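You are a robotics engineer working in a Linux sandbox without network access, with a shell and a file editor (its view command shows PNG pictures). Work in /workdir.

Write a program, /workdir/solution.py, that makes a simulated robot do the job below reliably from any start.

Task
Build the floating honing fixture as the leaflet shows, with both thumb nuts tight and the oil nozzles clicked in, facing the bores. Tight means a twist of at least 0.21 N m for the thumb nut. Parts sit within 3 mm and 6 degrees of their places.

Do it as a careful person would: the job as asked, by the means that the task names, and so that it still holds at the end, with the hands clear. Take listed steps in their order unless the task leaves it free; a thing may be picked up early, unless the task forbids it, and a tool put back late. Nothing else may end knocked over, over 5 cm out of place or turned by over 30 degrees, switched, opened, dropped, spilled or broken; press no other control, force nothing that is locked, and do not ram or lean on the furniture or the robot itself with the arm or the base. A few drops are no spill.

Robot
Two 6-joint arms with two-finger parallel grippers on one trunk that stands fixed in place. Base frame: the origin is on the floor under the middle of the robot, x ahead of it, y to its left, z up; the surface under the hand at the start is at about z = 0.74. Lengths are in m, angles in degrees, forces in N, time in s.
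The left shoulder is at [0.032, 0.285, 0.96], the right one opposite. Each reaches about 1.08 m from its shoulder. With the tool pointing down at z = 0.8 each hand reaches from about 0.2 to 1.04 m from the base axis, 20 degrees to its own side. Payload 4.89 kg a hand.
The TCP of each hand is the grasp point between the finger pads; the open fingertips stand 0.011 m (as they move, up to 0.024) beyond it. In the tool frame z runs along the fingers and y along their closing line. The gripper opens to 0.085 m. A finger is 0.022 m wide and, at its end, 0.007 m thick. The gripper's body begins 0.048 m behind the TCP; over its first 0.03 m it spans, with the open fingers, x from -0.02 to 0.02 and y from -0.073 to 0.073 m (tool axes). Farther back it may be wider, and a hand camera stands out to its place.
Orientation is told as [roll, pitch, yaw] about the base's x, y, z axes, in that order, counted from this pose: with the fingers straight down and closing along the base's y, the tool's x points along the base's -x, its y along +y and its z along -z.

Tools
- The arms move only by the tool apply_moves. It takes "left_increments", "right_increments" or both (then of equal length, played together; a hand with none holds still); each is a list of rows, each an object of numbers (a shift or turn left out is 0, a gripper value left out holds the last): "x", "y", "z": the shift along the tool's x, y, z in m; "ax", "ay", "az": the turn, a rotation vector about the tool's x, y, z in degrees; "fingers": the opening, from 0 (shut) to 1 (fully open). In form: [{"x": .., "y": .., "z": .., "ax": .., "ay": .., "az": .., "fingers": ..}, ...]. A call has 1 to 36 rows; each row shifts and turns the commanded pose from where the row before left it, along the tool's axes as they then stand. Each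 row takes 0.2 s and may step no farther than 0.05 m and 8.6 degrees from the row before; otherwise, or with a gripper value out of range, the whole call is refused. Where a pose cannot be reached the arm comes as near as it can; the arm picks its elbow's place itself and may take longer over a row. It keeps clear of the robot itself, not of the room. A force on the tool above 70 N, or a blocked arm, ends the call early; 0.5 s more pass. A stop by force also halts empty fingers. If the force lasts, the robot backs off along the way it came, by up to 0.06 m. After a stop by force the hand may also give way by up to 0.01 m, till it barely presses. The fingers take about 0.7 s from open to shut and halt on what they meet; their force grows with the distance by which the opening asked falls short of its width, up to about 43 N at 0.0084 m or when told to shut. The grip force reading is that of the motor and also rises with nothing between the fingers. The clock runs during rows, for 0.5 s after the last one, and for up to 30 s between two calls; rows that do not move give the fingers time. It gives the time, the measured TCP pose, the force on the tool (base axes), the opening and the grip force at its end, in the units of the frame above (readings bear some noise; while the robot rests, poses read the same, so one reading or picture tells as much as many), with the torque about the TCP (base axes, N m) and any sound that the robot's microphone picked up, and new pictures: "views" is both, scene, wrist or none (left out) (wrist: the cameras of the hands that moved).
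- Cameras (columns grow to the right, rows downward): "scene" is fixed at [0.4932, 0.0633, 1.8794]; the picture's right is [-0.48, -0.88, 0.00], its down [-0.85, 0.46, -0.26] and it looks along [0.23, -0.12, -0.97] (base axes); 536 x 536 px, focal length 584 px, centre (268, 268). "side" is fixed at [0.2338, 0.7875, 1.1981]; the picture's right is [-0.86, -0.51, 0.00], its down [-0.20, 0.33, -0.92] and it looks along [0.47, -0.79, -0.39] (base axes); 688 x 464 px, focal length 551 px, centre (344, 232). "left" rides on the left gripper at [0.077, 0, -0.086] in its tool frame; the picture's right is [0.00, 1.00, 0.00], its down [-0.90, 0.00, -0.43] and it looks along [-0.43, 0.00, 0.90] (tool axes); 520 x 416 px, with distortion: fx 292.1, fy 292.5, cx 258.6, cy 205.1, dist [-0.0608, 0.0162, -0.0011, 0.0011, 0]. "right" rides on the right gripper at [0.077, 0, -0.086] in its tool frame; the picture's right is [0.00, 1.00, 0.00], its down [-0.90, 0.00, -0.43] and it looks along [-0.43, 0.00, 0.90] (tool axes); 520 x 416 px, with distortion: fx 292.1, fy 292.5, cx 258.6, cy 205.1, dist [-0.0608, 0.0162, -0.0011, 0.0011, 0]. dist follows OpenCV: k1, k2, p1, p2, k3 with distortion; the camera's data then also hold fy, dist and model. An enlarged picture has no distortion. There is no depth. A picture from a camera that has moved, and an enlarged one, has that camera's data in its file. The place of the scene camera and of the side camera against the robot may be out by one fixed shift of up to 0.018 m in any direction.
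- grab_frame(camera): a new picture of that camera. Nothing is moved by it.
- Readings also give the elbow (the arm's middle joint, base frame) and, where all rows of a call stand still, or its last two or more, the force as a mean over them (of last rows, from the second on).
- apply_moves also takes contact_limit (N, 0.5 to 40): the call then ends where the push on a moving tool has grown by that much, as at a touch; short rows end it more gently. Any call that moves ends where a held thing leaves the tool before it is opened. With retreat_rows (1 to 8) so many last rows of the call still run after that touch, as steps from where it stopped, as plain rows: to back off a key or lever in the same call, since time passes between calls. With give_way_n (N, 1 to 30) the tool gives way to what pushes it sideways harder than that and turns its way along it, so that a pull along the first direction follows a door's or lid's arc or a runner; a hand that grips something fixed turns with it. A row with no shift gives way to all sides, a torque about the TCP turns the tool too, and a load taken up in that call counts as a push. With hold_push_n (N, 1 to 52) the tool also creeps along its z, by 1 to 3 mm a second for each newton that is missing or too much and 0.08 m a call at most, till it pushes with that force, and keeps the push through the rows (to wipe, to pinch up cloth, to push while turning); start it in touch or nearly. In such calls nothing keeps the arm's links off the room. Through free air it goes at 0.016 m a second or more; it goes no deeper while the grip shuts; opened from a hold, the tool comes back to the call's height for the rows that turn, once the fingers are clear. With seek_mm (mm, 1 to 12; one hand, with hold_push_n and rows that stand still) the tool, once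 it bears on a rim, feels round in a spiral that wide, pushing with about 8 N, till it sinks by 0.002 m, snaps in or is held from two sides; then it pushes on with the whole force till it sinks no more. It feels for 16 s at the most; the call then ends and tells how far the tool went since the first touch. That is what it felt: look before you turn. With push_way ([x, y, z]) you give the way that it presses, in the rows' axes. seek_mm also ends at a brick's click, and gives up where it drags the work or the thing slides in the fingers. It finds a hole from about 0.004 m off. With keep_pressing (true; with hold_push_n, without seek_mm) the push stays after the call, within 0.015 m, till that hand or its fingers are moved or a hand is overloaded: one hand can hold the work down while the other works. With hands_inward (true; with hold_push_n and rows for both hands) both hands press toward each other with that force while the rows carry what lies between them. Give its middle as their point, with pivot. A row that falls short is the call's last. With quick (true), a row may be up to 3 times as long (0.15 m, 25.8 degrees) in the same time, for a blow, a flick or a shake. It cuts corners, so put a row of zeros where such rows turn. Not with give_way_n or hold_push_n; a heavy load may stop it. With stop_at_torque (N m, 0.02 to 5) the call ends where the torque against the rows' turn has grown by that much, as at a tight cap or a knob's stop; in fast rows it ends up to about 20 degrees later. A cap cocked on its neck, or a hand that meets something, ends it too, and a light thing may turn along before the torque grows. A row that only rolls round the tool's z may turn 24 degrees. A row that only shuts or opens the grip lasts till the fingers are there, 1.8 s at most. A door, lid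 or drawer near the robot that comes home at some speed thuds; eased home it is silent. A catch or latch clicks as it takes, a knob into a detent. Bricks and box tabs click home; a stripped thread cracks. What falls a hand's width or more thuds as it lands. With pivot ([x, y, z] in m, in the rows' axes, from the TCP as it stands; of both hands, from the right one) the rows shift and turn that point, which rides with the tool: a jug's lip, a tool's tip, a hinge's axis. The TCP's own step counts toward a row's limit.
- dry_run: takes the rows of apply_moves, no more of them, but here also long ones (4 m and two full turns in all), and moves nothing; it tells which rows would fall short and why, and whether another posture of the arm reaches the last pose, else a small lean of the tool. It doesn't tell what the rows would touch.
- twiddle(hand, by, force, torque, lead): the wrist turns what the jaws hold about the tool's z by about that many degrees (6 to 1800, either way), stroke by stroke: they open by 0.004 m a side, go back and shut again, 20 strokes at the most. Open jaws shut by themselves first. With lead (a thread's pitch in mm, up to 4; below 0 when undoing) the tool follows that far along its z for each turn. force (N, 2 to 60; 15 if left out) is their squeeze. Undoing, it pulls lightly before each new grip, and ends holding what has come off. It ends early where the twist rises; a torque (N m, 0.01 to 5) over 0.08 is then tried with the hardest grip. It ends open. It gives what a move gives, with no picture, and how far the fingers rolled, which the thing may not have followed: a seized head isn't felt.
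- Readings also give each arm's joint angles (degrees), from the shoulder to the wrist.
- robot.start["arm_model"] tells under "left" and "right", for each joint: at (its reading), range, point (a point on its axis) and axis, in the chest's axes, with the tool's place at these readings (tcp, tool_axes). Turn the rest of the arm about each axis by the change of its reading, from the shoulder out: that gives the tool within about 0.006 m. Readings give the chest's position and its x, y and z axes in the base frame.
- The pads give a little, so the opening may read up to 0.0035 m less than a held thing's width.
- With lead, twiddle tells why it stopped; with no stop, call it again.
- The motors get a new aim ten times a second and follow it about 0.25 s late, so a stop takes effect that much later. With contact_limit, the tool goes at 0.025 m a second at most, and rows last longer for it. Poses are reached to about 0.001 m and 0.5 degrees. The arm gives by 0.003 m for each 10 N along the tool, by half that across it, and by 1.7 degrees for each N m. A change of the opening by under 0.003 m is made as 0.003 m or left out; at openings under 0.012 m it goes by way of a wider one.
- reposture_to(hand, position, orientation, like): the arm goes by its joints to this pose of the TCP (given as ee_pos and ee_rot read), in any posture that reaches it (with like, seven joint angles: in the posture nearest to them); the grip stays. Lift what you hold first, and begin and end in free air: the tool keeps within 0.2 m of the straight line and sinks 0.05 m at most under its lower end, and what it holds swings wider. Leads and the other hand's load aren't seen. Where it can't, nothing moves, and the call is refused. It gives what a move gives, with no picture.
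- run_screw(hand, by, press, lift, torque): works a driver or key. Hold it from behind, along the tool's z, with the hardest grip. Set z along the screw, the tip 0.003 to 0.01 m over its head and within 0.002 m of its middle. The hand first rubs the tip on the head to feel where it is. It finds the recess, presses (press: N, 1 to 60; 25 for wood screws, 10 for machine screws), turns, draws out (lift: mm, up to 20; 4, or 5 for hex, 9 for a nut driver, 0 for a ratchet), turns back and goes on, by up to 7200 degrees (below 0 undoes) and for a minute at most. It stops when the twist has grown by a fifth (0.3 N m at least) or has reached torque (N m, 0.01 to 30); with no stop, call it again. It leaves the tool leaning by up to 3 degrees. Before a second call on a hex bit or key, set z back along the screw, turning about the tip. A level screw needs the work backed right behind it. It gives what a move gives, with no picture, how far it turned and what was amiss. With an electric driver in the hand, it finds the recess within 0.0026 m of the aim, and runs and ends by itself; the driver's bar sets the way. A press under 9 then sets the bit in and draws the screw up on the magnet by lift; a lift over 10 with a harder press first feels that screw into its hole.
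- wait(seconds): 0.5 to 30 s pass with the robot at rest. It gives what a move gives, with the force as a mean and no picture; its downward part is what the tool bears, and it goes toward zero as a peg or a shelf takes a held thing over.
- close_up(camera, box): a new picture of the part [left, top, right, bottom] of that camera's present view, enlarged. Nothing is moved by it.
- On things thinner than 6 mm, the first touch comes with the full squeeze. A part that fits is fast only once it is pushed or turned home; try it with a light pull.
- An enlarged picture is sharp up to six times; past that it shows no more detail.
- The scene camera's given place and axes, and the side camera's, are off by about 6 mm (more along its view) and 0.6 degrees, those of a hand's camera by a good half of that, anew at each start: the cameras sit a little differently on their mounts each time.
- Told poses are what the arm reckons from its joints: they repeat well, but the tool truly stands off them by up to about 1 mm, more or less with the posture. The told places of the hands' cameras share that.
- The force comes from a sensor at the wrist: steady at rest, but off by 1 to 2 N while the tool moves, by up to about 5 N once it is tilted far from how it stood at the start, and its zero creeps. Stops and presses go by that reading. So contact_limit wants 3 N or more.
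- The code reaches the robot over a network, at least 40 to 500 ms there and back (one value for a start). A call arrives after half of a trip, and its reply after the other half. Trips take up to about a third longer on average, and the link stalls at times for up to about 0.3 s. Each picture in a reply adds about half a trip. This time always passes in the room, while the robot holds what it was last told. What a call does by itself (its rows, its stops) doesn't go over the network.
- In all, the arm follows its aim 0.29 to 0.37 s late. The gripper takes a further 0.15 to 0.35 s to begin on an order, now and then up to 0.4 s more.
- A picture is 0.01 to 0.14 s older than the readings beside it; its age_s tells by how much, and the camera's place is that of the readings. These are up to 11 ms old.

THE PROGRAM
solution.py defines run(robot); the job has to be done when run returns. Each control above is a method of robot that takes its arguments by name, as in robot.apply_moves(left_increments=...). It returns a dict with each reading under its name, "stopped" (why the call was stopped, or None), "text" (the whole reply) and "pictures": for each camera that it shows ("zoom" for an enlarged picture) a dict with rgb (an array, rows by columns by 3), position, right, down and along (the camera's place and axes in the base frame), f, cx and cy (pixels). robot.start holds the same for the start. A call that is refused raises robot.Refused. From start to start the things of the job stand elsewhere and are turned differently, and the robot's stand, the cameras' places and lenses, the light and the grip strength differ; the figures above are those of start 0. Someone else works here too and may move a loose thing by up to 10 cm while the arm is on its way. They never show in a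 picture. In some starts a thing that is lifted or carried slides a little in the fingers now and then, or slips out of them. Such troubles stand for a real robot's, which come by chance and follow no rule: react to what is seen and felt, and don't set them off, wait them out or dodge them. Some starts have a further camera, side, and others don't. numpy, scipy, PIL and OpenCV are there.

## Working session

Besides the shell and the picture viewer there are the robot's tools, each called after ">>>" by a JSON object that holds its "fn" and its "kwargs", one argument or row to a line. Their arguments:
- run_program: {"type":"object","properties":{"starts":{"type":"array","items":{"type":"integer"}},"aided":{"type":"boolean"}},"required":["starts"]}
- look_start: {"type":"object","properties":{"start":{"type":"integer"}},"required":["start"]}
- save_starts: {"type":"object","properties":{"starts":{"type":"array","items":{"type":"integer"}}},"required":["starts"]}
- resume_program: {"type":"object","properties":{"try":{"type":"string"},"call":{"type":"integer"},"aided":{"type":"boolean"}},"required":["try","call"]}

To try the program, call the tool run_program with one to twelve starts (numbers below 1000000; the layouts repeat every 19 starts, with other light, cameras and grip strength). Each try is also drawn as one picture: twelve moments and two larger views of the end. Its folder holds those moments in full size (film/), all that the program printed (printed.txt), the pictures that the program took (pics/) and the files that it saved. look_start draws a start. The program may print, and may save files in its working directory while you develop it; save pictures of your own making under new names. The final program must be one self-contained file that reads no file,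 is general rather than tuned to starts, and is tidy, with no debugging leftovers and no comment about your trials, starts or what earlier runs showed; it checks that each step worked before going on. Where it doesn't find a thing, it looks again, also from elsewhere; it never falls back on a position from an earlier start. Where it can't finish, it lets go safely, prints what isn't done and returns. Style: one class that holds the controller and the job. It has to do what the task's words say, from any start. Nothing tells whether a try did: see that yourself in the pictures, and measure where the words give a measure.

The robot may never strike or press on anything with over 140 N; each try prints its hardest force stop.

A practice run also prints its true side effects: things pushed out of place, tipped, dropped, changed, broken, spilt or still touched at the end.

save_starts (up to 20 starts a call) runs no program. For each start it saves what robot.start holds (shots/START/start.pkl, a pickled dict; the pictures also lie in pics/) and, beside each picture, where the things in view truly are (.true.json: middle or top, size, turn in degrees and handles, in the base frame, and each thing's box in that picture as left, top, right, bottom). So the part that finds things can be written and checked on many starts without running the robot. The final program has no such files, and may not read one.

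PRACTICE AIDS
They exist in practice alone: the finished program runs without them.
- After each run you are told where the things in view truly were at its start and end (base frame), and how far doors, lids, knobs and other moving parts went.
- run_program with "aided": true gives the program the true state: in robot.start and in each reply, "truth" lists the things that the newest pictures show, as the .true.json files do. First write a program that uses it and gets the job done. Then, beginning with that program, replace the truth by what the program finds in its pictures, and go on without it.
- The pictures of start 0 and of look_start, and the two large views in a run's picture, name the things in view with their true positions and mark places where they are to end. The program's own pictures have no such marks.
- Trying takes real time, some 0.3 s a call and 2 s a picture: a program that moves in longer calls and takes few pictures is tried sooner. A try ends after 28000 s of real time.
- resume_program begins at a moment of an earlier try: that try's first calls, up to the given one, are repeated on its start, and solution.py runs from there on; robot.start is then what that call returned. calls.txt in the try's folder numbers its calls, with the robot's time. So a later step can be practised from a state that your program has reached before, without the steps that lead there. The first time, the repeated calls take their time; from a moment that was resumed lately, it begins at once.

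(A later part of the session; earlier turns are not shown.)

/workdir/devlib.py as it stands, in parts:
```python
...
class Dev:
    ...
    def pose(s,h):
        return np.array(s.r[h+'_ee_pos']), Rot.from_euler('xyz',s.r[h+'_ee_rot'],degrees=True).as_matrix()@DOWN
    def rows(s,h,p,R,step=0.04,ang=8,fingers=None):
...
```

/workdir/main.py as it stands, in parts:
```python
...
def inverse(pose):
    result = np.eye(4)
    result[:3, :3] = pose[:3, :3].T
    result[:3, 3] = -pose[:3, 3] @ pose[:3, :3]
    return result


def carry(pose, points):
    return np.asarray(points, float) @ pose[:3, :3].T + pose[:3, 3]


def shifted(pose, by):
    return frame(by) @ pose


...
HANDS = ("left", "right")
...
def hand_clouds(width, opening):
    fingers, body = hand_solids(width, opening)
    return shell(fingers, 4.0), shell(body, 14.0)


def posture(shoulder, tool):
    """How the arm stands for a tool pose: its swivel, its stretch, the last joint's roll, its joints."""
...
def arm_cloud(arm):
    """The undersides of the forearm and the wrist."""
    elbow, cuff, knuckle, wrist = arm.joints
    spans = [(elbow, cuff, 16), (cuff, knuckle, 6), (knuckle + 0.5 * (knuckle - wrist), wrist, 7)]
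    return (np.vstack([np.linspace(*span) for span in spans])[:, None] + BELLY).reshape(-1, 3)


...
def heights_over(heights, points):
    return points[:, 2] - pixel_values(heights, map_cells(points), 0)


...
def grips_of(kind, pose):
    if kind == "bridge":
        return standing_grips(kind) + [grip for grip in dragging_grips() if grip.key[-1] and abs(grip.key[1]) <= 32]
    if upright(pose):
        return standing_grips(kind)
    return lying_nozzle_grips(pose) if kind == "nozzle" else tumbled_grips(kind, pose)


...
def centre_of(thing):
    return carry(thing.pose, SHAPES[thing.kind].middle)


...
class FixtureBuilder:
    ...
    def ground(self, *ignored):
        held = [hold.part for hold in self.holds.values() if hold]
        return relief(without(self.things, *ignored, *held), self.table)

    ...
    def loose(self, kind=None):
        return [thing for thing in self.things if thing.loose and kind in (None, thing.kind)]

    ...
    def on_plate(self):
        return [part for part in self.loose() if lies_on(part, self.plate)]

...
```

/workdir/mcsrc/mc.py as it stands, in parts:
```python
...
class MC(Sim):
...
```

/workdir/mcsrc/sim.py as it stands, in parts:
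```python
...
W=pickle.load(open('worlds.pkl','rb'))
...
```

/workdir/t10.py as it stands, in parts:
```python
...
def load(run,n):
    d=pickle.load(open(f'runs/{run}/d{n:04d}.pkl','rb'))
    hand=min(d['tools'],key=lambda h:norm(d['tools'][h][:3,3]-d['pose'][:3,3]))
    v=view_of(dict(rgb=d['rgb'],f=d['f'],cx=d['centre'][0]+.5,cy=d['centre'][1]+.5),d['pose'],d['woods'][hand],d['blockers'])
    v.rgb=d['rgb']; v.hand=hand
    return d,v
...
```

```bash
cd /workdir && sed -n 400,820p src/5_job.py
```

```text
                plans.append(plan_of(60 + pick.cost - gain / 8, hand, part, pick, drag=drag))
        for plan in sorted(plans, key=lambda each: each.cost):
            moved = shifted(part.pose, plan.drag)
            if any(access(shoulder, moved @ grip.pose, grip.width, ground)[0] < 4
                   for grip in standing_grips("bridge")[::3] for shoulder in self.shoulders.values()):
                return [plan]
        return [plan for plan in plans if plan.cost < 59 + plan.pick.cost]

    def plan_shoves(self, part, ground):
        """The clear ways to push a part, which cannot be gripped where it lies, with the shut fingers."""
        cloud, with_part, plans = cloud_of(part)[::3], self.ground(), []
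        for way in (spin(Z, heading(self.plate.pose[:3, 0]) + turn)[:3, 0] for turn in np.arange(0, 360, 22.5)):
            rubs = [(heights_over(ground.tight, cloud + gone * way) < -2).sum() for gone in range(0, 71, 10)]
            length = 10 * np.argmax(np.append(rubs, np.inf) > rubs[0] + 1) - 10
            options = []
            for hand, shoulder in self.shoulders.items() if length >= 30 else ():
                for tool, cost in shoving_poses(shoulder, part, way):
                    cost += access(shoulder, tool, 0, with_part)[0]
                    for gone in range(length, 0, -10) if cost < np.inf else ():
                        cost += access(shoulder, shifted(tool, gone * way), 0, ground)[0] / 5
                    options.append(plan_of(cost, hand, part, Record(tool=tool, opening=0), drag=length * way))
            for plan in sorted((option for option in options if option.cost < np.inf), key=lambda each: each.cost)[:1]:
                moved = Record(kind=part.kind, pose=shifted(part.pose, (length - 7) * way))
                picks = [pick.cost for hand in HANDS for pick in self.pick_options(hand, moved, ground).values()]
                plan.cost += 60 + min(picks + [80]) + centre_of(moved)[0] / 20
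                plans.append(plan)
        return plans

    def plan_direct(self, part, places):
        """The grips after which a part can go to one of the places without being set down."""
        ground, plans = self.ground(part), []
        if any(lies_on(other, part) for other in near(without(self.loose(), part), centre_of(part), 100)):
            return plans
        for hand in HANDS:
            picks = self.pick_options(hand, part, ground)
            for place in places if picks else ():
                lying = part.kind == "nozzle" and not upright(part.pose)
                puts = self.put_options(self.other(hand) if lying else hand, part.kind, place, ground)
                if lying:
                    keys = [key for key in picks if key[0] == "stem" and abs(key[1]) <= 20 and 30 <= key[2] <= 46 and not key[-1]]
                    meetings = [(picks[key], self.meeting(hand, inverse(picks[key].grip.pose), 14, puts)) for key in keys]
                    pairs = [(pick, meeting.cost / 2) for pick, meeting in meetings if meeting]
                else:
                    pairs = [(picks[key], puts[key].cost) for key in picks.keys() & puts.keys()]
                plans += [plan_of(pick.cost + 2 * cost, hand, part, pick, place) for pick, cost in pairs]
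        return plans

    def put_options(self, hand, kind, place, ground):
        grips = [grip for grip in standing_grips(kind) if kind != "thumb nut" or grip.key[0] == 0]
        return grip_options(self.shoulders[hand], grips, self.plate.pose @ place, ground, STEPS[kind].depth + 8)

    def plan(self, kind, places):
        """The next move on the way to bringing a part of this kind to one of the places."""
        on_plate = self.on_plate()
        if any(part.kind != kind for part in on_plate):
            parts = [part for part in on_plate if part.kind != kind]
            plans = [plan for part in parts for plan in self.plan_aside(part)]
        elif lacking(self.things, kind) and self.covers():
            parts = self.covers()
            plans = self.plan_aside(parts[0])
        else:
            parts = on_plate or self.loose(kind)
            plans = [plan for part in parts for plan in self.plan_direct(part, places)]
            ground = self.ground(*parts)
            if not plans and not any(self.put_options(hand, kind, place, ground) for hand in HANDS for place in places):
                spot = (self.plate.pose @ places[0])[:3, 3]
                parts = near(without(self.loose(), *parts), spot, 100)
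            if min((plan.cost for plan in plans), default=np.inf) > 9:
                plans += [plan for part in parts for plan in self.plan_aside(part)]
        plans += [self.plan_look(part) for part in parts if not part.measured]
        if not plans:
            self.doubts += [Record(kind=part.kind, pose=part.pose) for part in parts]
            for part in self.loose():
                part.measured = False
            raise RuntimeError(f"no {kind} can be gripped")
        return min(plans, key=lambda plan: plan.cost)

    def plan_look(self, part):
        """A close look at a part, for when no grip on it is known."""
        hand = HANDS[int(centre_of(part)[1] < 0)]
        return plan_of(500, hand, part, Record(tool=self.viewpoint(hand, centre_of(part), 0, (10, 0, 40))))

    def on_plate(self):
        return [part for part in self.loose() if lies_on(part, self.plate)]

    def meeting(self, giver, grip, width, puts):
        """Where the giver holds out a nozzle so that the other hand can take it by one of the puts' grips."""
        taker, best = self.other(giver), None
        side = np.sign(self.shoulders[taker][1])
        for put in sorted(puts.values(), key=lambda option: option.cost):
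            if best and put.cost > best.cost or not hands_clear(grip @ put.grip.pose, width, put.grip.width):
                continue
            for yaw, lean in product((0, -25, 25), (45, 30, 60)):
                pose = frame((620, 0, self.table + 130), yaw * Z) @ spin(X, -side * lean)
                pose = pose @ spin(Z, side * 90 - heading(grip[2, :3])) @ frame(-55 * Z)
                give, take = pose @ inverse(grip), pose @ put.grip.pose
                cost = 2 * put.cost + abs(yaw) / 25 + abs(lean - 45) / 15
                cost += strain(self.shoulders[giver], give) + strain(self.shoulders[taker], take)
                if max(give[2, 2], take[2, 2]) < -0.45 and cost < (best.cost if best else np.inf):
                    best = Record(cost=cost, tool=give, grip=put.grip)
        return best

    def free_spot(self, hand, up):
        """A tool pose that sets the held part down, that way up, on a clear spot which both arms reach.
        The top of a part that is yet to be stood up should not face away from them."""
        hold, shoulder, ground = self.holds[hand], self.shoulders[hand], self.ground()
        kind, tool = hold.part.kind, self.tool(hand)
        pose = levelled(kind, tool @ hold.grip, self.table, up)
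        tips = carry(pose @ inverse(hold.grip), hand_clouds(hold.width, hold.width + 9)[0])[:, 2].min()
        pose = shifted(pose, max(0, self.table + 1 - tips) * Z - carry(pose, SHAPES[kind].middle) * (1, 1, 0))
        room = cv2.distanceTransform((ground.tight < self.table + 1).astype(np.uint8), cv2.DIST_L2, 3)
        footprint, choices = carry(pose, SHAPES[kind].cloud[::23]), []
        for turn, spot in product(range(0, 360, 30), grid(range(530, 780, 20), spread(300, 20))):
            gap = pixel_values(room, map_cells(carry(frame(spot, turn * Z), footprint)), 0).min()
            if gap > 22:
                far = max(norm((spot - each)[:2]) for each in self.shoulders.values())
                goal = frame(spot, turn * Z) @ pose @ inverse(hold.grip)
                cost = max(0, 55 - gap) / 6 + max(0, far - 800) / 15 + norm((spot - tool[:3, 3])[:2]) / 200
                cost += 8 * (kind in ONE_WAY_UP) * max(0, (goal @ hold.grip)[0, 2] + 0.2)
                choices.append((cost + norm(turn_of(inverse(tool) @ goal)) / 120, goal))
        best = Record(cost=np.inf)
        for cost, goal in sorted(choices, key=lambda choice: choice[0]):
            if cost < best.cost:
                effort, opening = access(shoulder, goal, hold.width, ground)
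                best = min(best, Record(cost=cost + effort, tool=goal, opening=opening), key=lambda each: each.cost)
        return best if best.cost < np.inf else None

    def put_option(self, hand, target):
        """The best tool pose that brings the held part to a target. A nut has to be on the tool's axis."""
        hold, ground, tool = self.holds[hand], self.ground(), self.tool(hand)
        kind, options = hold.part.kind, []
        for pose in twins(kind, target):
            goal = pose @ inverse(hold.grip)
            cost, opening = access(self.shoulders[hand], shifted(goal, 1.5 * Z), hold.width, ground, STEPS[kind].depth)
            cost += norm(turn_of(inverse(tool) @ goal)) / 60
            options.append(Record(cost=cost, tool=goal, opening=opening, grip=hold))
        best = min(options, key=lambda option: option.cost)
        askew = angle_between(hold.grip[:3, 2], -Z) > 3 or norm(hold.grip[:2, 3]) > 2.5
        if best.cost == np.inf or kind == "thumb nut" and askew:
            raise RuntimeError(f"the {kind} cannot be put in as it is held")
        return best

    # ---- Handling -----------------------------------------------------------------------------

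    def close_on(self, hand, part, grip):
        opening = self.opening(hand)
        self.set_opening(hand, 0)
        if abs(self.opening(hand) + 1 - grip.width) > 4.5:
            self.set_opening(hand, opening)
            self.doubts.append(Record(kind=part.kind, pose=part.pose))
            raise RuntimeError(f"the {hand} hand has missed the {part.kind}")
        self.holds[hand] = Record(part=part, grip=inverse(self.tool(hand)) @ part.pose, width=grip.width, up=grip.up)

    def come_down(self, hand, part, pick):
        self.set_opening(hand, pick.opening)
        self.reach(hand, shifted(pick.tool, 35 * Z), within=1.0, stride=15)
        if self.move(hand, pick.tool, stride=4, contact_limit=6) and self.tool(hand)[2, 3] > pick.tool[2, 3] + 2:
            self.snags.append(pick.tool)
            raise RuntimeError(f"the fingers met something beside the {part.kind}")

    def grasp(self, hand, part, pick):
        self.come_down(hand, part, pick)
        self.close_on(hand, part, pick.grip)

    def let_go(self, hand, opening, height=HOVER):
        hold, self.holds[hand] = self.holds[hand], None
        hold.part.pose = self.tool(hand) @ hold.grip
        self.set_opening(hand, opening)
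        self.rise(hand, height)
        self.set_opening(hand, FULL_OPENING)

    def set_aside(self, hand):
        hold, part = self.holds[hand], self.holds[hand].part
        spot = self.free_spot(hand, hold.up) or self.free_spot(hand, -hold.grip[2, :3])
        if not spot:
            raise RuntimeError("there is no free spot on the table")
        self.travel(hand, shifted(spot.tool, 25 * Z))
        self.move(hand, shifted(spot.tool, -6 * Z), stride=3, contact_limit=4)
        self.let_go(hand, spot.opening)
        part.pose = levelled(part.kind, part.pose, self.table)
        if part.pose[2, 2] < -0.7 and part.kind not in ONE_WAY_UP:
            part.pose = overturned(part.kind, part.pose)
        part.moves += 1

    def drag(self, hand, part, pick, way):
        """Slides a part over the table: held, or pushed by the shut fingers."""
        if pick.opening:
            self.grasp(hand, part, pick)
        else:
            self.come_down(hand, part, pick)
        start, lift = self.tool(hand), (2 if pick.opening else 0) * Z
        self.move(hand, shifted(start, lift), shifted(start, way + lift), stride=4, contact_limit=12)
        gone = self.tool(hand)[:3, 3] - start[:3, 3] - lift
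        if pick.opening:
            self.move(hand, shifted(start, gone))
            self.let_go(hand, pick.opening)
        else:
            part.pose = shifted(part.pose, max(0, norm(gone) - 7) * unit(way))
            self.move(hand, shifted(start, gone - 4 * unit(way)))
            self.rise(hand, HOVER)

    def fetch(self, kind, places):
        """Ends with a part of this kind in a hand, gripped so that it can go to one of the places.
        A part is measured from over the planned grip, and again if that changes the plan."""
        seen = []
        for _ in range(24):
            if not self.loose(kind):
                self.look_around()
            plan = self.plan(kind, places)
            hand, part, hover = plan.hand, plan.part, shifted(plan.pick.tool, HOVER * Z)
            looks = sum(each is part for each in seen)
            if not looks or self.miss(hand, hover) > 30:
                self.travel(hand, hover)
                if looks < 3:
                    self.set_opening(hand, FULL_OPENING)
                    self.inspect(hand, part)
                    seen.append(part)
                    continue
            if plan.drag is not None:
                self.drag(hand, part, plan.pick, plan.drag)
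            else:
                self.grasp(hand, part, plan.pick)
                self.rise(hand, 25)
                if plan.place is not None:
                    return hand, plan.place
                self.set_aside(hand)
            if part.kind == "bridge" and any(lacking(self.things, each) for each in PART_COUNTS):
                self.survey()
            seen = []
        raise RuntimeError(f"no good grip on the {kind} was found")

    def hand_over(self, giver, place):
        """Passes a nozzle, held by its stem, to the other hand, which takes it by the head."""
        taker, hold = self.other(giver), self.holds[giver]
        self.inspect_hold(giver)
        meeting = self.meeting(giver, hold.grip, hold.width, self.put_options(taker, "nozzle", place, self.ground()))
        if not meeting:
            raise RuntimeError("the nozzle cannot be passed on as it is held")
        self.travel(giver, meeting.tool)
        self.travel(taker, self.tool(giver) @ hold.grip @ meeting.grip.pose @ frame(-55 * Z))
        self.set_opening(taker, FULL_OPENING)
        self.inspect_hold(giver, taker)
        hold.part.pose = self.tool(giver) @ hold.grip
        tool = hold.part.pose @ meeting.grip.pose
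        self.set_opening(taker, 34)
        self.reach(taker, tool @ frame(-35 * Z), within=1.0, stride=10)
        self.reach(taker, tool, stride=4, contact_limit=6)
        self.close_on(taker, hold.part, meeting.grip)
        self.holds[giver] = None
        self.set_opening(giver, 34)
        self.reach(giver, self.tool(giver) @ frame(-80 * Z), stride=15)
        return taker

    def feel_down(self, hand, tool, depth):
        """Lowers the held part toward a tool pose till it meets something; tells how far short it stops."""
        self.reach(hand, shifted(tool, (depth + 5) * Z), within=0.6, stride=8)
        self.move(hand, shifted(tool, -3.5 * Z), stride=2.5, contact_limit=9)
        return self.tool(hand)[2, 3] - tool[2, 3]

    def lower_in(self, hand, kind, place):
        """Lines the held part up over its place and lowers it as far as it goes by itself. As a nozzle
        goes in only a little way, it feels for the plate beside its hole where that is in doubt."""
        step, put = STEPS[kind], self.put_option(hand, self.plate_poses[hand] @ place)
        self.travel(hand, shifted(put.tool, step.hover * Z))
        for attempt in range(3):
            self.inspect_hold(hand)
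            seat = self.inspect_plate(hand) @ place
            put, rest = self.put_option(hand, seat), step.rest
            if attempt and kind == "nozzle":
                rest = self.feel_down(hand, shifted(put.tool, 12 * seat[:3, 0]), step.depth) - 2
                self.rise(hand, 6)
            if self.feel_down(hand, put.tool, step.depth) < rest:
                return put
            self.rise(hand, put.tool[2, 3] + step.hover - self.tool(hand)[2, 3])
        raise RuntimeError(f"the {kind} does not go in")

    def screw_down(self, hand):
        """Starts a nut on its stud and runs it down till it has twice stood the twist. A nut that
        jams on the way, or never comes tight, is taken off again."""
        self.play(hand, [{"az": 10.0}] * 9, hold_push_n=5)
        hold, self.holds[hand] = self.holds[hand], None
        rolled = stops = 0
        while stops < 2 and rolled < 2 * NUT_RUN:
            stopped = self.call("twiddle", hand=hand, by=900, torque=NUT_TORQUE, lead=NUT_PITCH)
            stops = stops + 1 if "torque" in (stopped or "") else 0
            rolled += max(self.readings["fingers rolled"], 100)
        if stops == 2 and rolled > 0.7 * NUT_RUN:
            return self.rise(hand, HOVER)
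        for _ in range(5):
            if "come off" in (self.call("twiddle", hand=hand, by=-900, lead=-NUT_PITCH) or ""):
                self.holds[hand] = hold
                break
        raise RuntimeError("the thumb nut does not run down its stud")

    def click_in(self, hand, put):
        """Pushes a nozzle into its hole till it is heard to take. Where that needs more than the grip
        can hold, the shut fingers press on its head."""
        part = self.holds[hand].part
        self.move(hand, shifted(put.tool, -9 * Z), stride=1.5, contact_limit=GRIP_PUSH)
        self.move(hand, shifted(self.tool(hand), 3 * Z))
        self.let_go(hand, put.opening, put.tool[2, 3] + HOVER - self.tool(hand)[2, 3])
        if not self.clicked:
            self.inspect(hand, part)
            tool = put.tool.copy()
            tool[:3, 3] = carry(part.pose, 92 * Z) - tip_reach(0) * tool[:3, 2]
            self.set_opening(hand, 0)
            self.reach(hand, shifted(tool, 10 * Z), within=0.6, stride=10)
            self.move(hand, shifted(tool, -5 * Z), stride=1.5, contact_limit=4)
            for force in (15, 25, 35, 44, 52):
                if not self.clicked:
                    self.play(hand, [{}] * 6, hold_push_n=force, push_way=(-tool[2, :3]).tolist())
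            self.rise(hand, 40)
            self.set_opening(hand, FULL_OPENING)
        if not self.clicked:
            raise RuntimeError("the nozzle does not click in")

    def turn_back(self, hand, part, put, turn):
        """Turns a nozzle in its hole."""
        self.grasp(hand, part, Record(**{**vars(put), "tool": turned_about(put.tool, turn * Z, part.pose[:3, 3])}))
        self.reach(hand, put.tool, within=0.6)
        self.let_go(hand, put.opening)

    def centre_nest(self, nest):
        """A nest floats along its slots. If it has been pushed off its middle, the fingers squeeze it back."""
        grips = [grip.pose for grip in standing_grips("nest") if grip.key[0] == 0 and abs(grip.pose[0, 1]) > 0.99]
        tools = [(hand, self.plate_poses[hand] @ nest.place @ frame(3 * Z) @ grip)
                 for hand in HANDS for grip in grips]
        hand, tool = min(tools, key=lambda each: strain(self.shoulders[each[0]], shifted(each[1], HOVER * Z)))
        self.travel(hand, shifted(tool, HOVER * Z))
        self.set_opening(hand, FULL_OPENING)
        seat, view = self.plate_poses[hand] @ nest.place, self.part_view(hand, nest, 14)
        view.blockers = [solid for solid in view.blockers if norm(solid[0][:2, 3] - seat[:2, 3]) > 1]
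        fits = search(SHAPES["nest"], [seat], spread(12, 1)[:, None] * seat[:3, 0], view, 1.0, [2] + [0.3] * 5, 3)
        off = min((norm(found.pose[:2, 3] - seat[:2, 3]) for found in fits[:1] if found.support > 0.4), default=9)
        if off > 1.5:
            self.come_down(hand, nest, Record(tool=tool, opening=62 + 2 * off))
            self.set_opening(hand, 52)
            self.set_opening(hand, 64)
            self.rise(hand, HOVER)

    # ---- The job ------------------------------------------------------------------------------

    def open_places(self, kind):
        taken = [thing.place for thing in self.things if thing.kind == kind and not thing.loose]
        return without(STEPS[kind].places, *taken)

    def fit_part(self, kind):
        """Brings a part of this kind to one of its open places and makes it fast there."""
        if self.shaken and not self.on_plate():
            nozzles = [thing.place[1, 3] for thing in self.things if thing.kind == "nozzle" and not thing.loose]
            for nest in self.things:
                if nest.kind == "nest" and not nest.loose and nest.place[1, 3] not in nozzles:
                    self.centre_nest(nest)
            self.shaken = False
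        hand, place = self.fetch(kind, self.open_places(kind))
        part = self.holds[hand].part
        if kind == "nozzle" and not upright(part.pose):
            hand = self.hand_over(hand, place)
        self.clicked = False
        put = self.lower_in(hand, kind, place)
        if kind == "thumb nut":
            self.screw_down(hand)
        elif kind == "nozzle":
            self.click_in(hand, put)
        else:
            self.let_go(hand, put.opening)
        turn = self.inspect_seat(hand, part, place)
        for _ in range(3):
            if kind == "nozzle" and abs(turn) > 3:
                self.turn_back(hand, part, put, turn)
                turn = self.inspect_seat(hand, part, place)
        if abs(turn) > 5:
            raise RuntimeError(f"the {kind} is turned the wrong way")
        part.pose, part.loose, part.place = self.plate.pose @ place, False, place

    def clear_hands(self):
        """Draws the hands out of whatever they were at, sets down what they hold and parks them."""
        for hand in sorted(HANDS, key=lambda each: bool(self.holds[each])):
            tool = self.tool(hand)
            if not self.holds[hand] and norm(tool[:3, 3] - self.tool(self.other(hand))[:3, 3]) < 150:
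                self.reach(hand, tool @ frame(-60 * Z), stride=15)
            if self.holds[hand]:
                self.set_aside(hand)
            self.park(hand)
            self.set_opening(hand, FULL_OPENING)

    def persist(self, action, *arguments, survey=False):
        """Does a step and tells whether it worked. After a mishap it clears the hands, looks at the
        table anew if that is asked for, and tries again."""
        for attempt in range(TRIES):
            try:
                if attempt:
                    self.clear_hands()
                if attempt and survey:
                    self.survey()
                action(*arguments)
                return True
            except (RuntimeError, ValueError, IndexError, cv2.error) as mishap:
                print(f"Mishap: {mishap}.")
                self.shaken = True
        return False

    def build(self):
        going = self.persist(self.get_bearings)
        for kind in STEPS:
            while going and self.open_places(kind):
                going = self.persist(self.fit_part, kind, survey=True)
        missing = [f"{len(self.open_places(kind))} x {kind}" for kind in STEPS if self.open_places(kind)]
        print("Not fitted: " + ", ".join(missing) if missing else "The fixture is built.")
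        if not self.persist(self.clear_hands):
            print("The hands are not clear.")


def run(robot):
    FixtureBuilder(robot).build()
```

```bash
cd /workdir && cat mc.py; echo ------; cat mcd.py; echo ------; cat mcv.py; echo -----; cat devwrap.py; cat tail_dev.py; echo ----; cat rep.py
```

```text
"""Monte-Carlo stress of the planner."""
from sim import *
import io,contextlib
def clear(s,part,pose):
    c=carry(pose,SHAPES[part.kind].cloud[::3])
    others=[t for t in s.things if t is not part]
    if c[:,0].min()<470 or abs(c[:,1]).max()>640 or c[:,0].max()>1150: return False
    h=relief(others,s.table).easy
    return heights_over(h,c).min()>-0.6
def scatter(s,part,about,reach,tumble):
    r=s.rng
    for _ in range(200):
        a=r.uniform(0,6.283); d=reach*np.sqrt(r.uniform(0.05,1)); at=np.array([about[0]+d*np.cos(a),about[1]+d*np.sin(a),0])
        if tumble:
            P=resting_poses(part.kind,'lying')
            if part.kind not in('nozzle','bridge'): P=[laid(SHAPES[part.kind],spin(X,t)) for t in ((0,0,90,180) if part.kind in ONE_WAY_UP else (0,0,90))]
            base=spin(Z,r.uniform(0,360))@P[r.integers(len(P))]
            base=laid(SHAPES[part.kind],base)
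        else:
            base=laid(SHAPES[part.kind],spin(Z,r.uniform(-20,20))@levelled(part.kind,part.pose,0))
        pose=shifted(base,at+Z*(floor_at(s.plate,at) if tumble else s.table))
        c=carry(pose,SHAPES[part.kind].cloud[::9])
        if tumble and np.mean([floor_at(s.plate,p)==floor_at(s.plate,at) for p in c])<.7: continue
        if clear(s,part,pose): part.pose=pose; part.measured=False; return True
class MC(Sim):
    def lower_in(s,hand,kind,place):
        if s.rng.random()<0.1:
            part=s.holds[hand].part; s.holds[hand]=None
            about=centre_of(part) if s.rng.random()<.6 else (s.plate.pose@place)[:3,3]
            scatter(s,part,about,110,True); s.seq.append('DROP'); s.open[hand]=85.3
            raise RuntimeError('dropped')
        return Sim.lower_in(s,hand,kind,place)
    def fit_part(s,kind):
        if s.rng.random()<0.15 or kind=='bridge' and s.rng.random()<.5:
            L=s.loose(kind)
            if L:
                part=L[s.rng.integers(len(L))]; scatter(s,part,centre_of(part),100,False); s.seq.append('MOVED')
        s.state=copy.deepcopy(s.things); s.kind=kind
        return Sim.fit_part(s,kind)
    def centre_nest(s,n): pass
    def look_around(s): pass
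    def persist(s,action,*a,**k):
        fails=0
        for i in range(10):
            try:
                if i: s.clear_hands()
                if i and 'can be gripped' in last: s.survey()
                action(*a); return True
            except RuntimeError as e:
                last=str(e)
                if last!='dropped':
                    s.seq.append('FAIL '+last); fails+=1
                    if fails>1: raise
if __name__=='__main__':
    for seed in range(int(sys.argv[1]),int(sys.argv[2]),int(sys.argv[3]) if len(sys.argv)>3 else 1):
        st=19+seed%19; t=time.time(); j=MC(W[st],st); j.rng=np.random.default_rng(seed)
        for x in j.things:
            if x.kind=='leaflet': x.pose=shifted(x.pose,j.rng.uniform(-7,5)*X)
        try:
            with contextlib.redirect_stdout(io.StringIO()): j.build()
            res='ok'
        except RuntimeError as e:
            res='FAILED'; pickle.dump(dict(things=j.things,state=j.state,kind=j.kind,st=st),open(f'mc/{seed}.pkl','wb'))
        print(seed,st%19,res,'%.0fs'%(time.time()-t),'rows',j.rows,' '.join(j.seq) if res!='ok' or any('FAIL' in x for x in j.seq) else len(j.seq),j.low[:3],flush=True)
------
from mc import *
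seed=int(sys.argv[1]); st=19+seed%19; j=MC(W[st],st); j.rng=np.random.default_rng(seed)
for x in j.things:
    if x.kind=='leaflet': x.pose=shifted(x.pose,j.rng.uniform(-7,5)*X)
old=j.grasp
def g(h,part,pick):
    if part.kind==sys.argv[2]: print(h,part.kind,centre_of(part).round(),'up',part.pose[2,:3].round(2),getattr(pick.grip,'key',0),round(pick.cost,1),flush=True)
    old(h,part,pick)
j.grasp=g
try: j.build()
except RuntimeError as e: print(e)
------
from mc import *
ims=[]
for seed in sys.argv[1:]:
    d=pickle.load(open(f'mc/{seed}.pkl','rb')); j=MC(W[d['st']],d['st']); j.things=d['things']; j.plate=j.things[0]
    h=j.ground().tight; im=cv2.applyColorMap(np.clip((h-j.table)*2.5+60*(h>j.table+.5),0,255).astype(np.uint8),cv2.COLORMAP_VIRIDIS)
    P=j.on_plate() or j.loose(d['kind'])
    for p in P:
        for c in map_cells(cloud_of(p)).astype(int): cv2.circle(im,tuple(map(int,c)),0,(0,0,255),-1)
    print(seed,d['kind'],[(p.kind,centre_of(p).round().tolist(),round(p.pose[2,2],1)) for p in P])
    c=map_cells(centre_of(P[0])).astype(int); c=np.clip(c,(200,260),(990,1530))
    im=np.ascontiguousarray(im[c[1]-260:c[1]+260,c[0]-200:c[0]+200].transpose(1,0,2)[::-1,::-1]); cv2.putText(im,seed,(5,20),0,.7,(255,255,255),2); ims.append(im)
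while len(ims)%3: ims.append(0*ims[0])
cv2.imwrite('v/m1.png',cv2.resize(np.vstack([np.hstack(ims[i:i+3]) for i in range(0,len(ims),3)]),None,fx=.8,fy=.8))
-----
"""Development-only logging wrapper."""
import numpy as np, pickle, time, cv2, traceback
np.set_printoptions(precision=1,suppress=True,linewidth=220)
def wrap(Base,G):
    LOG=open('log.txt','w'); turn_of=G['turn_of']; inverse=G['inverse']; SH=G['SHAPES']
    def ps(p): return f"{p[:3,3]} tilt{G['angle_between'](p[:3,2],[0,0,np.sign(p[2,2]) or 1]):.1f} yaw{G['heading'](p[:3,0]):.1f}"
    def d(a,b): w=inverse(a)@b; return f"{w[:3,3]}{turn_of(w)}"
    class Dev(Base):
        inject=0; n=0; depth=0; calls=0; pics=0
        def log(s,*a): print(f"[{s.calls} {s.readings['t']:.0f}s]"+' '*s.depth,*a,file=LOG,flush=True)
        def call(s,control,**k):
            s.calls+=1
            try: return Base.call(s,control,**k)
            finally:
                r=s.readings; h=k.get('hand') or ('left' if 'left_increments' in k else 'right')
                if r['stopped'] and 'changed by as much' not in r['stopped'] or control!='apply_moves' or 'hold_push_n' in k or 'heard' in r['text']:
                    extra=[l for l in r['text'].split('\n') if not l.startswith(('left_','right_','t:','chest','left joints','right joints'))]
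                    s.log('  ~',control,{a:b for a,b in k.items() if 'incr' not in a},r[h+'_ee_pos'],'F',r[h+'_force'],'T',r[h+'_torque'],'op',r[h+'_opening'],' | '.join(extra).replace('the force on the tool changed by as much as was asked; the commanded pose now lies on the row\'s line, as far along as the tool got','touch')[:400])
        def close_up(s,cam,box):
            s.calls+=1; p=Base.close_up(s,cam,box); s.last=p; return p
        def hand_view(s,hand,points=None):
            v=Base.hand_view(s,hand,points); v.rgb=s.last['rgb']; s.view=v; return v
        def snap(s,tag,items):
            v=s.view; im=v.rgb[:,:,::-1].copy()
            for kind,pose in items:
                P,T=G['visible_edges'](SH[kind],pose,v)
                if len(P):
                    for u in G['project'](v,G['carry'](pose,P)): cv2.circle(im,(int(round(u[0])),int(round(u[1]))),0,(0,255,0),-1)
            cv2.putText(im,f"{s.calls} {tag}",(4,14),0,.5,(0,0,255),1)
            cv2.imwrite(f'd{s.calls:04d}_{tag.replace(" ","_")}.jpg',im)
            pickle.dump(dict(rgb=v.rgb,pose=v.pose,f=v.f,centre=v.centre,blockers=v.blockers,items=items,tag=tag,table=s.table,tools={h:s.tool(h) for h in G['HANDS']},woods=s.woods),open(f'd{s.calls:04d}.pkl','wb'))
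            return ' '.join(f"{k[:3]}={x:.2f}" for k,x in G['judge'](SH[items[0][0]],items[0][1],[v]).items())
        def checkpoint(s,**more):
            s.log('CHECKPOINT',s.calls)
            pickle.dump(dict({k:v for k,v in vars(s).items() if k not in('robot','view','last')},**more),open(f'ck{s.calls}.pkl','wb'))
        @classmethod
        def resumed(C,robot,path):
            s=C.__new__(C); vars(s).update(dict(clicked=False,drops=[],snags=[],shaken=False)); vars(s).update(pickle.load(open(path,'rb'))); s.robot=robot; s.readings.update(robot.start)
            for t in s.things:
                if hasattr(t,'place'): t.place=[p for p in G['STEPS'][t.kind].places if np.allclose(p,t.place)][0]
            return s
        def finish_log(s):
            s.log('cpu %.0f'%time.process_time())
        def calibrate(s,hand):
            Base.calibrate(s,hand); s.log('calib',hand,d(np.eye(4),s.corrections[hand]),'plate',ps(s.plate_poses[hand]))
        def get_bearings(s):
            if getattr(s,'beared',0): return
            Base.get_bearings(s); s.beared=1; s.log('lack',{k:G['lacking'](s.things,k) for k in G['PART_COUNTS'] if G['lacking'](s.things,k)})
        def survey(s,*a,**k):
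            before=s.loose(); Base.survey(s,*a,**k); s.log('survey',[(t.kind,*G['centre_of'](t).round().astype(int).tolist(),round(float(t.pose[2,2]),1),round(float(t.merit),2)) for t in s.things if t.loose and not any(G['coincide'](t,o) for o in before)],'lack',{k:G['lacking'](s.things,k) for k in G['PART_COUNTS'] if G['lacking'](s.things,k)})
        def inspect(s,hand,part,*a,**k):
            old=part.pose
            try: return Base.inspect(s,hand,part,*a,**k)
            finally: s.log('inspect',hand,part.kind,ps(part.pose),'moved',part.pose[:3,3]-old[:3,3],s.snap('see '+part.kind,[(part.kind,part.pose)]))
        def inspect_seat(s,hand,part,place):
            old=G['turned_to_match']; got=[]
            def spy(*a): got.append(old(*a)); return got[-1]
            G['turned_to_match']=spy
            try: return Base.inspect_seat(s,hand,part,place)
            finally:
                G['turned_to_match']=old
                if got: s.log('SEAT',hand,part.kind,ps(inverse(s.plate_poses[hand]@place)@got[0]),s.snap('seat '+part.kind,[(part.kind,got[0])]))
        def inspect_hold(s,hand,*a):
            h=s.holds[hand]; old=h.grip
            try: return Base.inspect_hold(s,hand,*a)
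            finally: s.log('hold',h.part.kind,'shift',h.grip[:3,3]-old[:3,3],turn_of(h.grip@inverse(old)),s.snap('hold '+h.part.kind,[(h.part.kind,s.tool(hand)@h.grip)]))
        def inspect_plate(s,hand):
            p=Base.inspect_plate(s,hand); s.log('plate',d(s.plate_poses[hand],p),s.snap('plate',[('plate',p)])); return p
        def grasp(s,hand,part,pick):
            s.log('GRASP',hand,part.kind,getattr(pick.grip,'key','held'),'cost %.1f'%pick.cost,'open',pick.opening); Base.grasp(s,hand,part,pick)
        def close_on(s,hand,part,grip):
            try: return Base.close_on(s,hand,part,grip)
            finally: s.log('closed %.1f of %.1f'%(s.opening(hand),grip.width),'F',s.readings[hand+'_force'],s.readings[hand+'_gripper_force'])
        def drag(s,hand,part,pick,way):
            s.log('DRAG' if pick.opening else 'SHOVE',hand,part.kind,way); Base.drag(s,hand,part,pick,way)
        def centre_nest(s,nest):
            n=s.calls; old=G['search']; got=[]
            def spy(*a): got.extend(old(*a)); s.log('NEST',[(G['carry'](inverse(a[1][0]),f.pose[:3,3]),round(float(f.support),2)) for f in got],got and s.snap('nest',[('nest',got[0].pose)])); return got
            G['search']=spy
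            try: Base.centre_nest(s,nest)
            finally: G['search']=old
        def lower_in(s,hand,kind,place):
            if s.inject and s.rng.random()<s.inject*(1 if kind not in s.done else .15):
                s.done.append(kind); r=s.rng; h=s.holds[hand]; put=s.put_option(hand,s.plate.pose@place)
                by=np.array([r.uniform(-90,50),r.uniform(-80,80),0])*(.4 if kind=='bridge' else 1); goal=G['turned_about'](G['shifted'](put.tool,by),r.normal(0,1,3)*(4 if kind=='bridge' else 12),put.tool[:3,3]+by)
                cloud=np.vstack([G['carry'](goal@h.grip,SH[kind].cloud),G['carry'](goal,np.vstack(G['hand_clouds'](h.width,85.3)))])
                goal=G['shifted'](goal,[0,0,24-G['heights_over'](s.ground().wide,cloud).min()]); s.travel(hand,goal)
                s.holds[hand]=None; s.set_opening(hand,85.3); s.drops.append(s.tool(hand)[:2,3]); s.log('INJECT',kind,G['carry'](inverse(s.plate.pose),s.tool(hand)[:3,3]))
                raise RuntimeError('dropped on purpose: '+kind)
            put=Base.lower_in(s,hand,kind,place); s.log('IN',kind,'off',s.tool(hand)[:3,3]-put.tool[:3,3],'cost %.1f'%put.cost,ps(put.tool),'F',s.readings[hand+'_force']); return put
        def feel_down(s,hand,tool,depth):
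            r=Base.feel_down(s,hand,tool,depth); s.log('feel %s %.1f'%(s.holds[hand].part.kind,r),'F',s.readings[hand+'_force']); return r
        def plan(s,kind,places):
            p=Base.plan(s,kind,places)
            if p.cost>9: s.log('plan %.1f'%p.cost,p.hand,p.part.kind,getattr(getattr(p.pick,'grip',0),'key',0),p.drag,p.place is not None)
            return p
        def set_aside(s,hand):
            part=s.holds[hand].part; Base.set_aside(s,hand); s.log('ASIDE',part.kind,ps(part.pose))
        def fit_part(s,step):
            s.checkpoint()
            try: return Base.fit_part(s,step)
            except RuntimeError as e: s.log('!!!',e); raise
        def clear_hands(s):
            try: return Base.clear_hands(s)
            except RuntimeError as e: s.log('!!! clear',e); raise
    return Dev

import sys,time,pickle,os,traceback; sys.path.insert(0,'/workdir')
from devwrap import wrap
def run(robot):
    Dev=wrap(FixtureBuilder,globals())
    if robot.start['t']>1:
        path=min(open('/workdir/resume.txt').read().split(),key=lambda p:abs(pickle.load(open(p,'rb'))['readings']['t']-robot.start['t']))
        job=Dev.resumed(robot,path); job.inject=0
    else: job=Dev(robot)
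    try: job.build()
    finally: job.finish_log()
----
"""short report of runs: python3 rep.py 014"""
import glob,sys,re
for d in sorted(glob.glob(f'runs/{sys.argv[1]}*')):
    try: L=open(d+'/log.txt').read().split('\n')
    except Exception as e: print(d,e); continue
    s=int(d.split('start')[1]); print('==',d,'layout',s%19,L[-2] if len(L)>1 else '','asides',sum('ASIDE' in l for l in L),'|',open(d+'/printed.txt').read().strip().split('\n')[-1][:150] if glob.glob(d+'/printed.txt') else '')
    for l in L:
        if '!!!' in l or 'lack {\'' in l or ('heard' in l and 'snap' not in l): print('   ',l[:60]+' ... '+l[-60:] if len(l)>140 else l)
```

```bash
cd /workdir && python3 mcv.py 24 93 98 73 96; cat sim.py | head -80
```

```text
24 float ring [('float ring', [1141.0, 275.0, 748.0], np.float64(1.0))]
93 bridge [('bridge', [1140.0, 152.0, 746.0], np.float64(1.0))]
98 bushing [('bushing', [1122.0, -223.0, 750.0], np.float64(1.0))]
73 thumb nut [('thumb nut', [868.0, 34.0, 770.0], np.float64(1.0))]
96 thumb nut [('thumb nut', [866.0, 23.0, 776.0], np.float64(0.0))]
"""Kinematic dry run of the plan on stored worlds."""
from dv import *
import main,sys,copy
from t3 import truth
from t7 import KIND
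W=pickle.load(open('worlds.pkl','rb'))
class R:
    class Refused(Exception): pass
class Sim(FixtureBuilder):
    def __init__(s,things,start,verbose=False):
        s.robot=R; s.things=copy.deepcopy(things); s.plate=s.things[0]; s.table=s.plate.pose[2,3]-20; s.start=start
        s.shoulders={'left':np.array([60,420,960.]),'right':np.array([60,-420,960.])}
        if hasattr(Sim,'SH'): s.shoulders=Sim.SH
        s.tools={'left':frame((579,175,1104))@DOWN,'right':frame((494,-265,1097))@DOWN}; s.open=dict.fromkeys(HANDS,85.3)
        s.holds=dict.fromkeys(HANDS); s.doubts=[]; s.drops=[]; s.snags=[]; s.shaken=False; s.clicked=False; [setattr(t,'measured',False) for t in s.things]; s.plate_poses={h:s.plate.pose for h in HANDS}; s.readings={'text':'snap','stopped':None}
        s.seq=[]; s.rows=0; s.next_width=0; s.low=[]; s.verbose=verbose
    def tool(s,h): return s.tools[h].copy()
    def opening(s,h): return s.open[h]
    def call(s,control,**k):
        s.clicked=True
        if control=='twiddle': s.readings['fingers rolled']=900; return 'torque'
        h='left' if 'left_increments' in k else 'right'
        for r in k[h+'_increments']:
            s.rows+=1
            s.tools[h]=s.tools[h]@frame([1000*r.get(a,0) for a in 'xyz'],[r.get(a,0) for a in('ax','ay','az')])
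            if 'fingers' in r: s.open[h]=max(r['fingers']*85.3,s.next_width)
            a=posture(s.shoulders[h],s.tools[h])
            if a.stretch>814 or abs(a.roll)>200: s.low.append((h,round(a.stretch),round(a.roll)))
    def close_on(s,hand,part,grip):
        s.next_width=grip.width; FixtureBuilder.close_on(s,hand,part,grip); s.next_width=0
    def get_bearings(s): pass
    def survey(s):
        G=truth(s.start)
        for x in G:
            k=KIND[x['name']]; c=np.array(x['centre'])*1000
            if lacking(s.things,k) and k in('float ring','guide sleeve') and not s.covers() and min([norm(centre_of(t)-c) for t in W[s.start] if t.kind==k]+[99])>20:
                s.things.append(Record(kind=k,pose=frame((*c[:2],s.table),(x['yaw']+90)*Z),loose=True,moves=0,measured=False))
    def inspect(s,h,p):
        p.measured=True
        if lies_flat(p.kind,p.pose,s.table): p.pose=levelled(p.kind,p.pose,s.table)
    def inspect_hold(s,*a): pass
    def inspect_plate(s,h): return s.plate.pose
    def inspect_seat(s,h,part,place): s.seq[-1]+='!'; return 0
    def grasp(s,h,part,pick):
        s.seq.append(f"{part.kind.split()[-1][:3]}{h[0].upper()}{pick.cost:.0f}"+('/sl%d'%pick.grip.key[-1] if pick.grip.key[-1] else '')+('/sp' if pick.grip.key[0]=='spout' else ''))
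        if s.verbose: print(part.kind,h,centre_of(part).round(),pick.grip.key,round(pick.cost,1))
        FixtureBuilder.grasp(s,h,part,pick)
    def persist(s,action,*a,**k):
        try: action(*a); return True
        except RuntimeError as e: s.seq.append('FAIL '+str(e)); s.holds=dict.fromkeys(HANDS); raise
    def drag(s,h,p,k,way): FixtureBuilder.drag(s,h,p,k,way); s.seq[-1]+=f'(drag{way[:2].round()})'
Sim.SH={'left':np.array([60,420,960.]),'right':np.array([60,-420,960.])}
if __name__=='__main__':
    for st in [int(a) for a in sys.argv[1:] if a!='-v'] or range(19,38):
        t=time.time(); j=Sim(W[st],st,'-v' in sys.argv)
        import io,contextlib
        with contextlib.redirect_stdout(sys.stdout if j.verbose else io.StringIO()): j.build()
        print(st%19,'%.0fs'%(time.time()-t),'rows',j.rows,' '.join(j.seq),j.low[:3],flush=True)
```

View /workdir/v/m1.png

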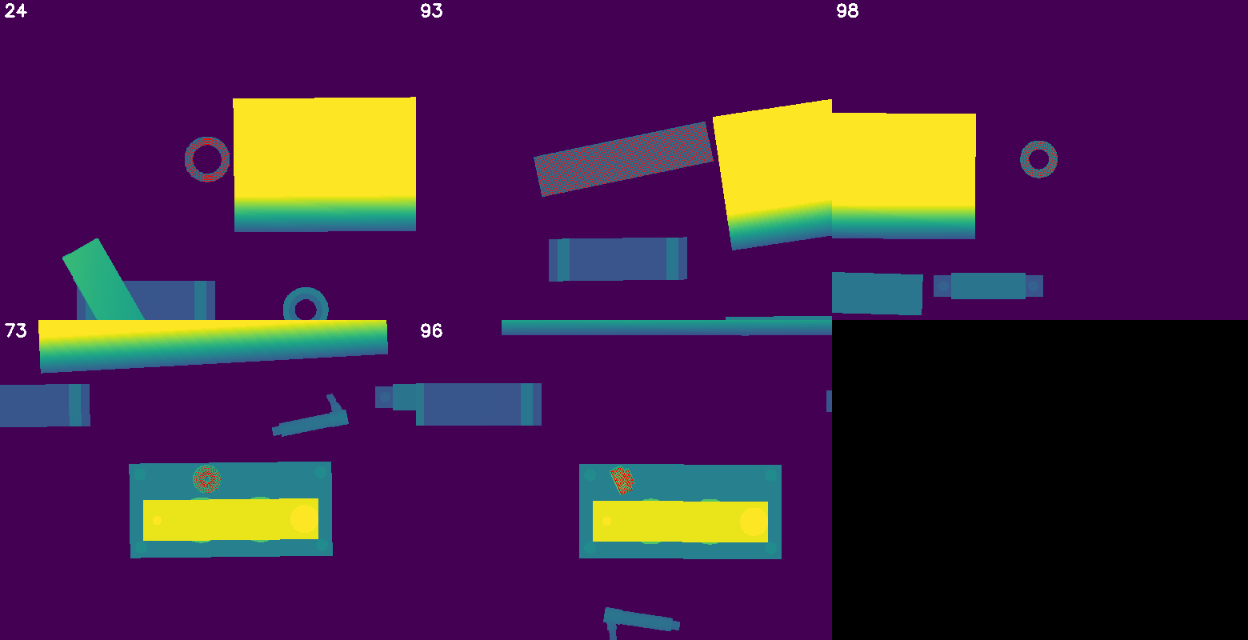

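```bash
cd /workdir && cat > t40.py <<'EOF'
from mc import *
for seed in sys.argv[1:]:
    d=pickle.load(open(f'mc/{seed}.pkl','rb')); j=MC(W[d['st']],d['st']); j.things=d['things']; j.plate=j.things[0]
    part=(j.on_plate() or j.loose(d['kind']))[0]; part.measured=True
    print(seed,part.kind,carry(inverse(j.plate.pose),centre_of(part)).round(),centre_of(part).round())
    g=j.ground(part); rows=[]
    for h in HANDS:
        sh=j.shoulders[h]
        for grip in grips_of(part.kind,part.pose):
            tool=part.pose@grip.pose
            if tool[2,2]>-0.45: continue
            a=posture(sh,tool); a2=posture(sh,shifted(tool,40*Z))
            f,b=(carry(tool,c) for c in hand_clouds(grip.width,grip.width+5))
            m=(812-max(a.stretch,a2.stretch),169-abs(a.roll),heights_over(g.tight,f).min()-.3,heights_over(g.wide,b).min()-4,heights_over(g.easy,b).min()-4,heights_over(g.wide,arm_cloud(a)).min()-8)
            rows.append((min(m[0],m[1],m[2]*3,m[4],m[5]),h,grip.key,np.round(m,1)))
    rows.sort(key=lambda r:-r[0])
    for r in rows[:5]: print('   ',r[1:])
EOF
python3 t40.py 73 96 24 93 98
```

```text
73 thumb nut [51. 29. 10.] [868.  34. 770.]
    ('left', (0, 7, 0, 0), array([ 18.8,  -5.8,   6.7, -10. , -10. , 158.6]))
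    ('left', (0, 7, 0, 0), array([ 18.8,  -1.2,   6.7, -10. , -10. , 158.6]))
    ('left', (0, 7, 0, 0), array([ 18.8,  13.8,   6.7, -10. , -10. , 158.6]))
    ('left', (0, 7, 0, 0), array([ 18.8,  28.8,   6.7, -10. , -10. , 158.6]))
    ('left', (0, 7, 0, 0), array([ 18.8, 163.8,   6.7, -10. , -10. , 158.6]))
96 thumb nut [53. 72. 16.] [866.  23. 776.]
    ('left', ('faces', 0, 90, 0, 0), array([ 15.2,  31.8,   7.7,  -9. ,  -9. , 154.3]))
    ('left', ('faces', 0, 90, 5, 0), array([ 18.4,  32. ,   7.7,  -9. ,  -9. , 154.3]))
    ('left', ('faces', 0, 90, -5, 0), array([ 12.1,  31.6,   7.7,  -9. ,  -9. , 154.3]))
    ('left', ('faces', 0, 270, 0, 0), array([ 15.2, 126.2,   7.7,  -9. ,  -9. , 154.3]))
    ('left', ('faces', 0, 270, 5, 0), array([ 18.4, 126. ,   7.7,  -9. ,  -9. , 154.3]))
24 float ring [324. 184. -12.] [1141.  275.  748.]
    ('left', (62, 2, 120, 0), array([-69.6,  39.3,   1.7,   9.8,   9.8, -18.9]))
    ('left', (50, 2, 120, 0), array([-70.6,  45.4,   1.7,  18.1,  18.1,  28.3]))
    ('left', (40, 2, 120, 0), array([-81.2,  47.8,   1.7, -21. ,  24.4,  67.8]))
    ('left', (30, 2, 120, 0), array([-98.3,  48.8,   1.7, -75.9, -58.8, 106.9]))
    ('left', (62, 2, 105, 0), array([-103.7,   67.4,    1.7,    9.8,    9.8,   29. ]))
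93 bridge [270. 252. -14.] [1140.  152.  746.]
    ('left', (50, np.float64(32.0), 0, -5), array([-103.4,   68.4,    1. ,   14.9,   14.9,   93.5]))
    ('left', (62, np.float64(32.0), 0, -5), array([-104.2,   68.4,    1. ,    2.2,    6.6,   46.2]))
    ('left', (40, np.float64(32.0), 0, -5), array([-107.6,   67.7,    1. ,   21.2,   21.2,  126.8]))
    ('left', (50, np.float64(16.0), 0, -5), array([-108.1,   67.1,    1. ,   14.9,   14.9,   91. ]))
    ('left', (62, np.float64(16.0), 0, -5), array([-108.9,   66.6,    1. ,    6.6,    6.6,   42.2]))
98 bushing [ 309. -315.  -10.] [1122. -223.  750.]
    ('right', (50, 9.8, 0, 0), array([-5.4, -5.2,  9.5, 25.9, 25.9, 19.7]))
    ('right', (50, 3, 0, 0), array([-6.4, -5.2,  2.7, 19.1, 19.1, 12.9]))
    ('right', (50, 9.8, 0, 0), array([-9.5,  7.2,  9.5, 25.9, 25.9, 24.9]))
    ('right', (50, 3, 0, 0), array([-10.4,   7.2,   2.7,  19.1,  19.1,  18.1]))
    ('right', (40, 9.8, 0, 0), array([-21.6,  -4.3,   9.5,  32.2,  32.2,  69.4]))
```

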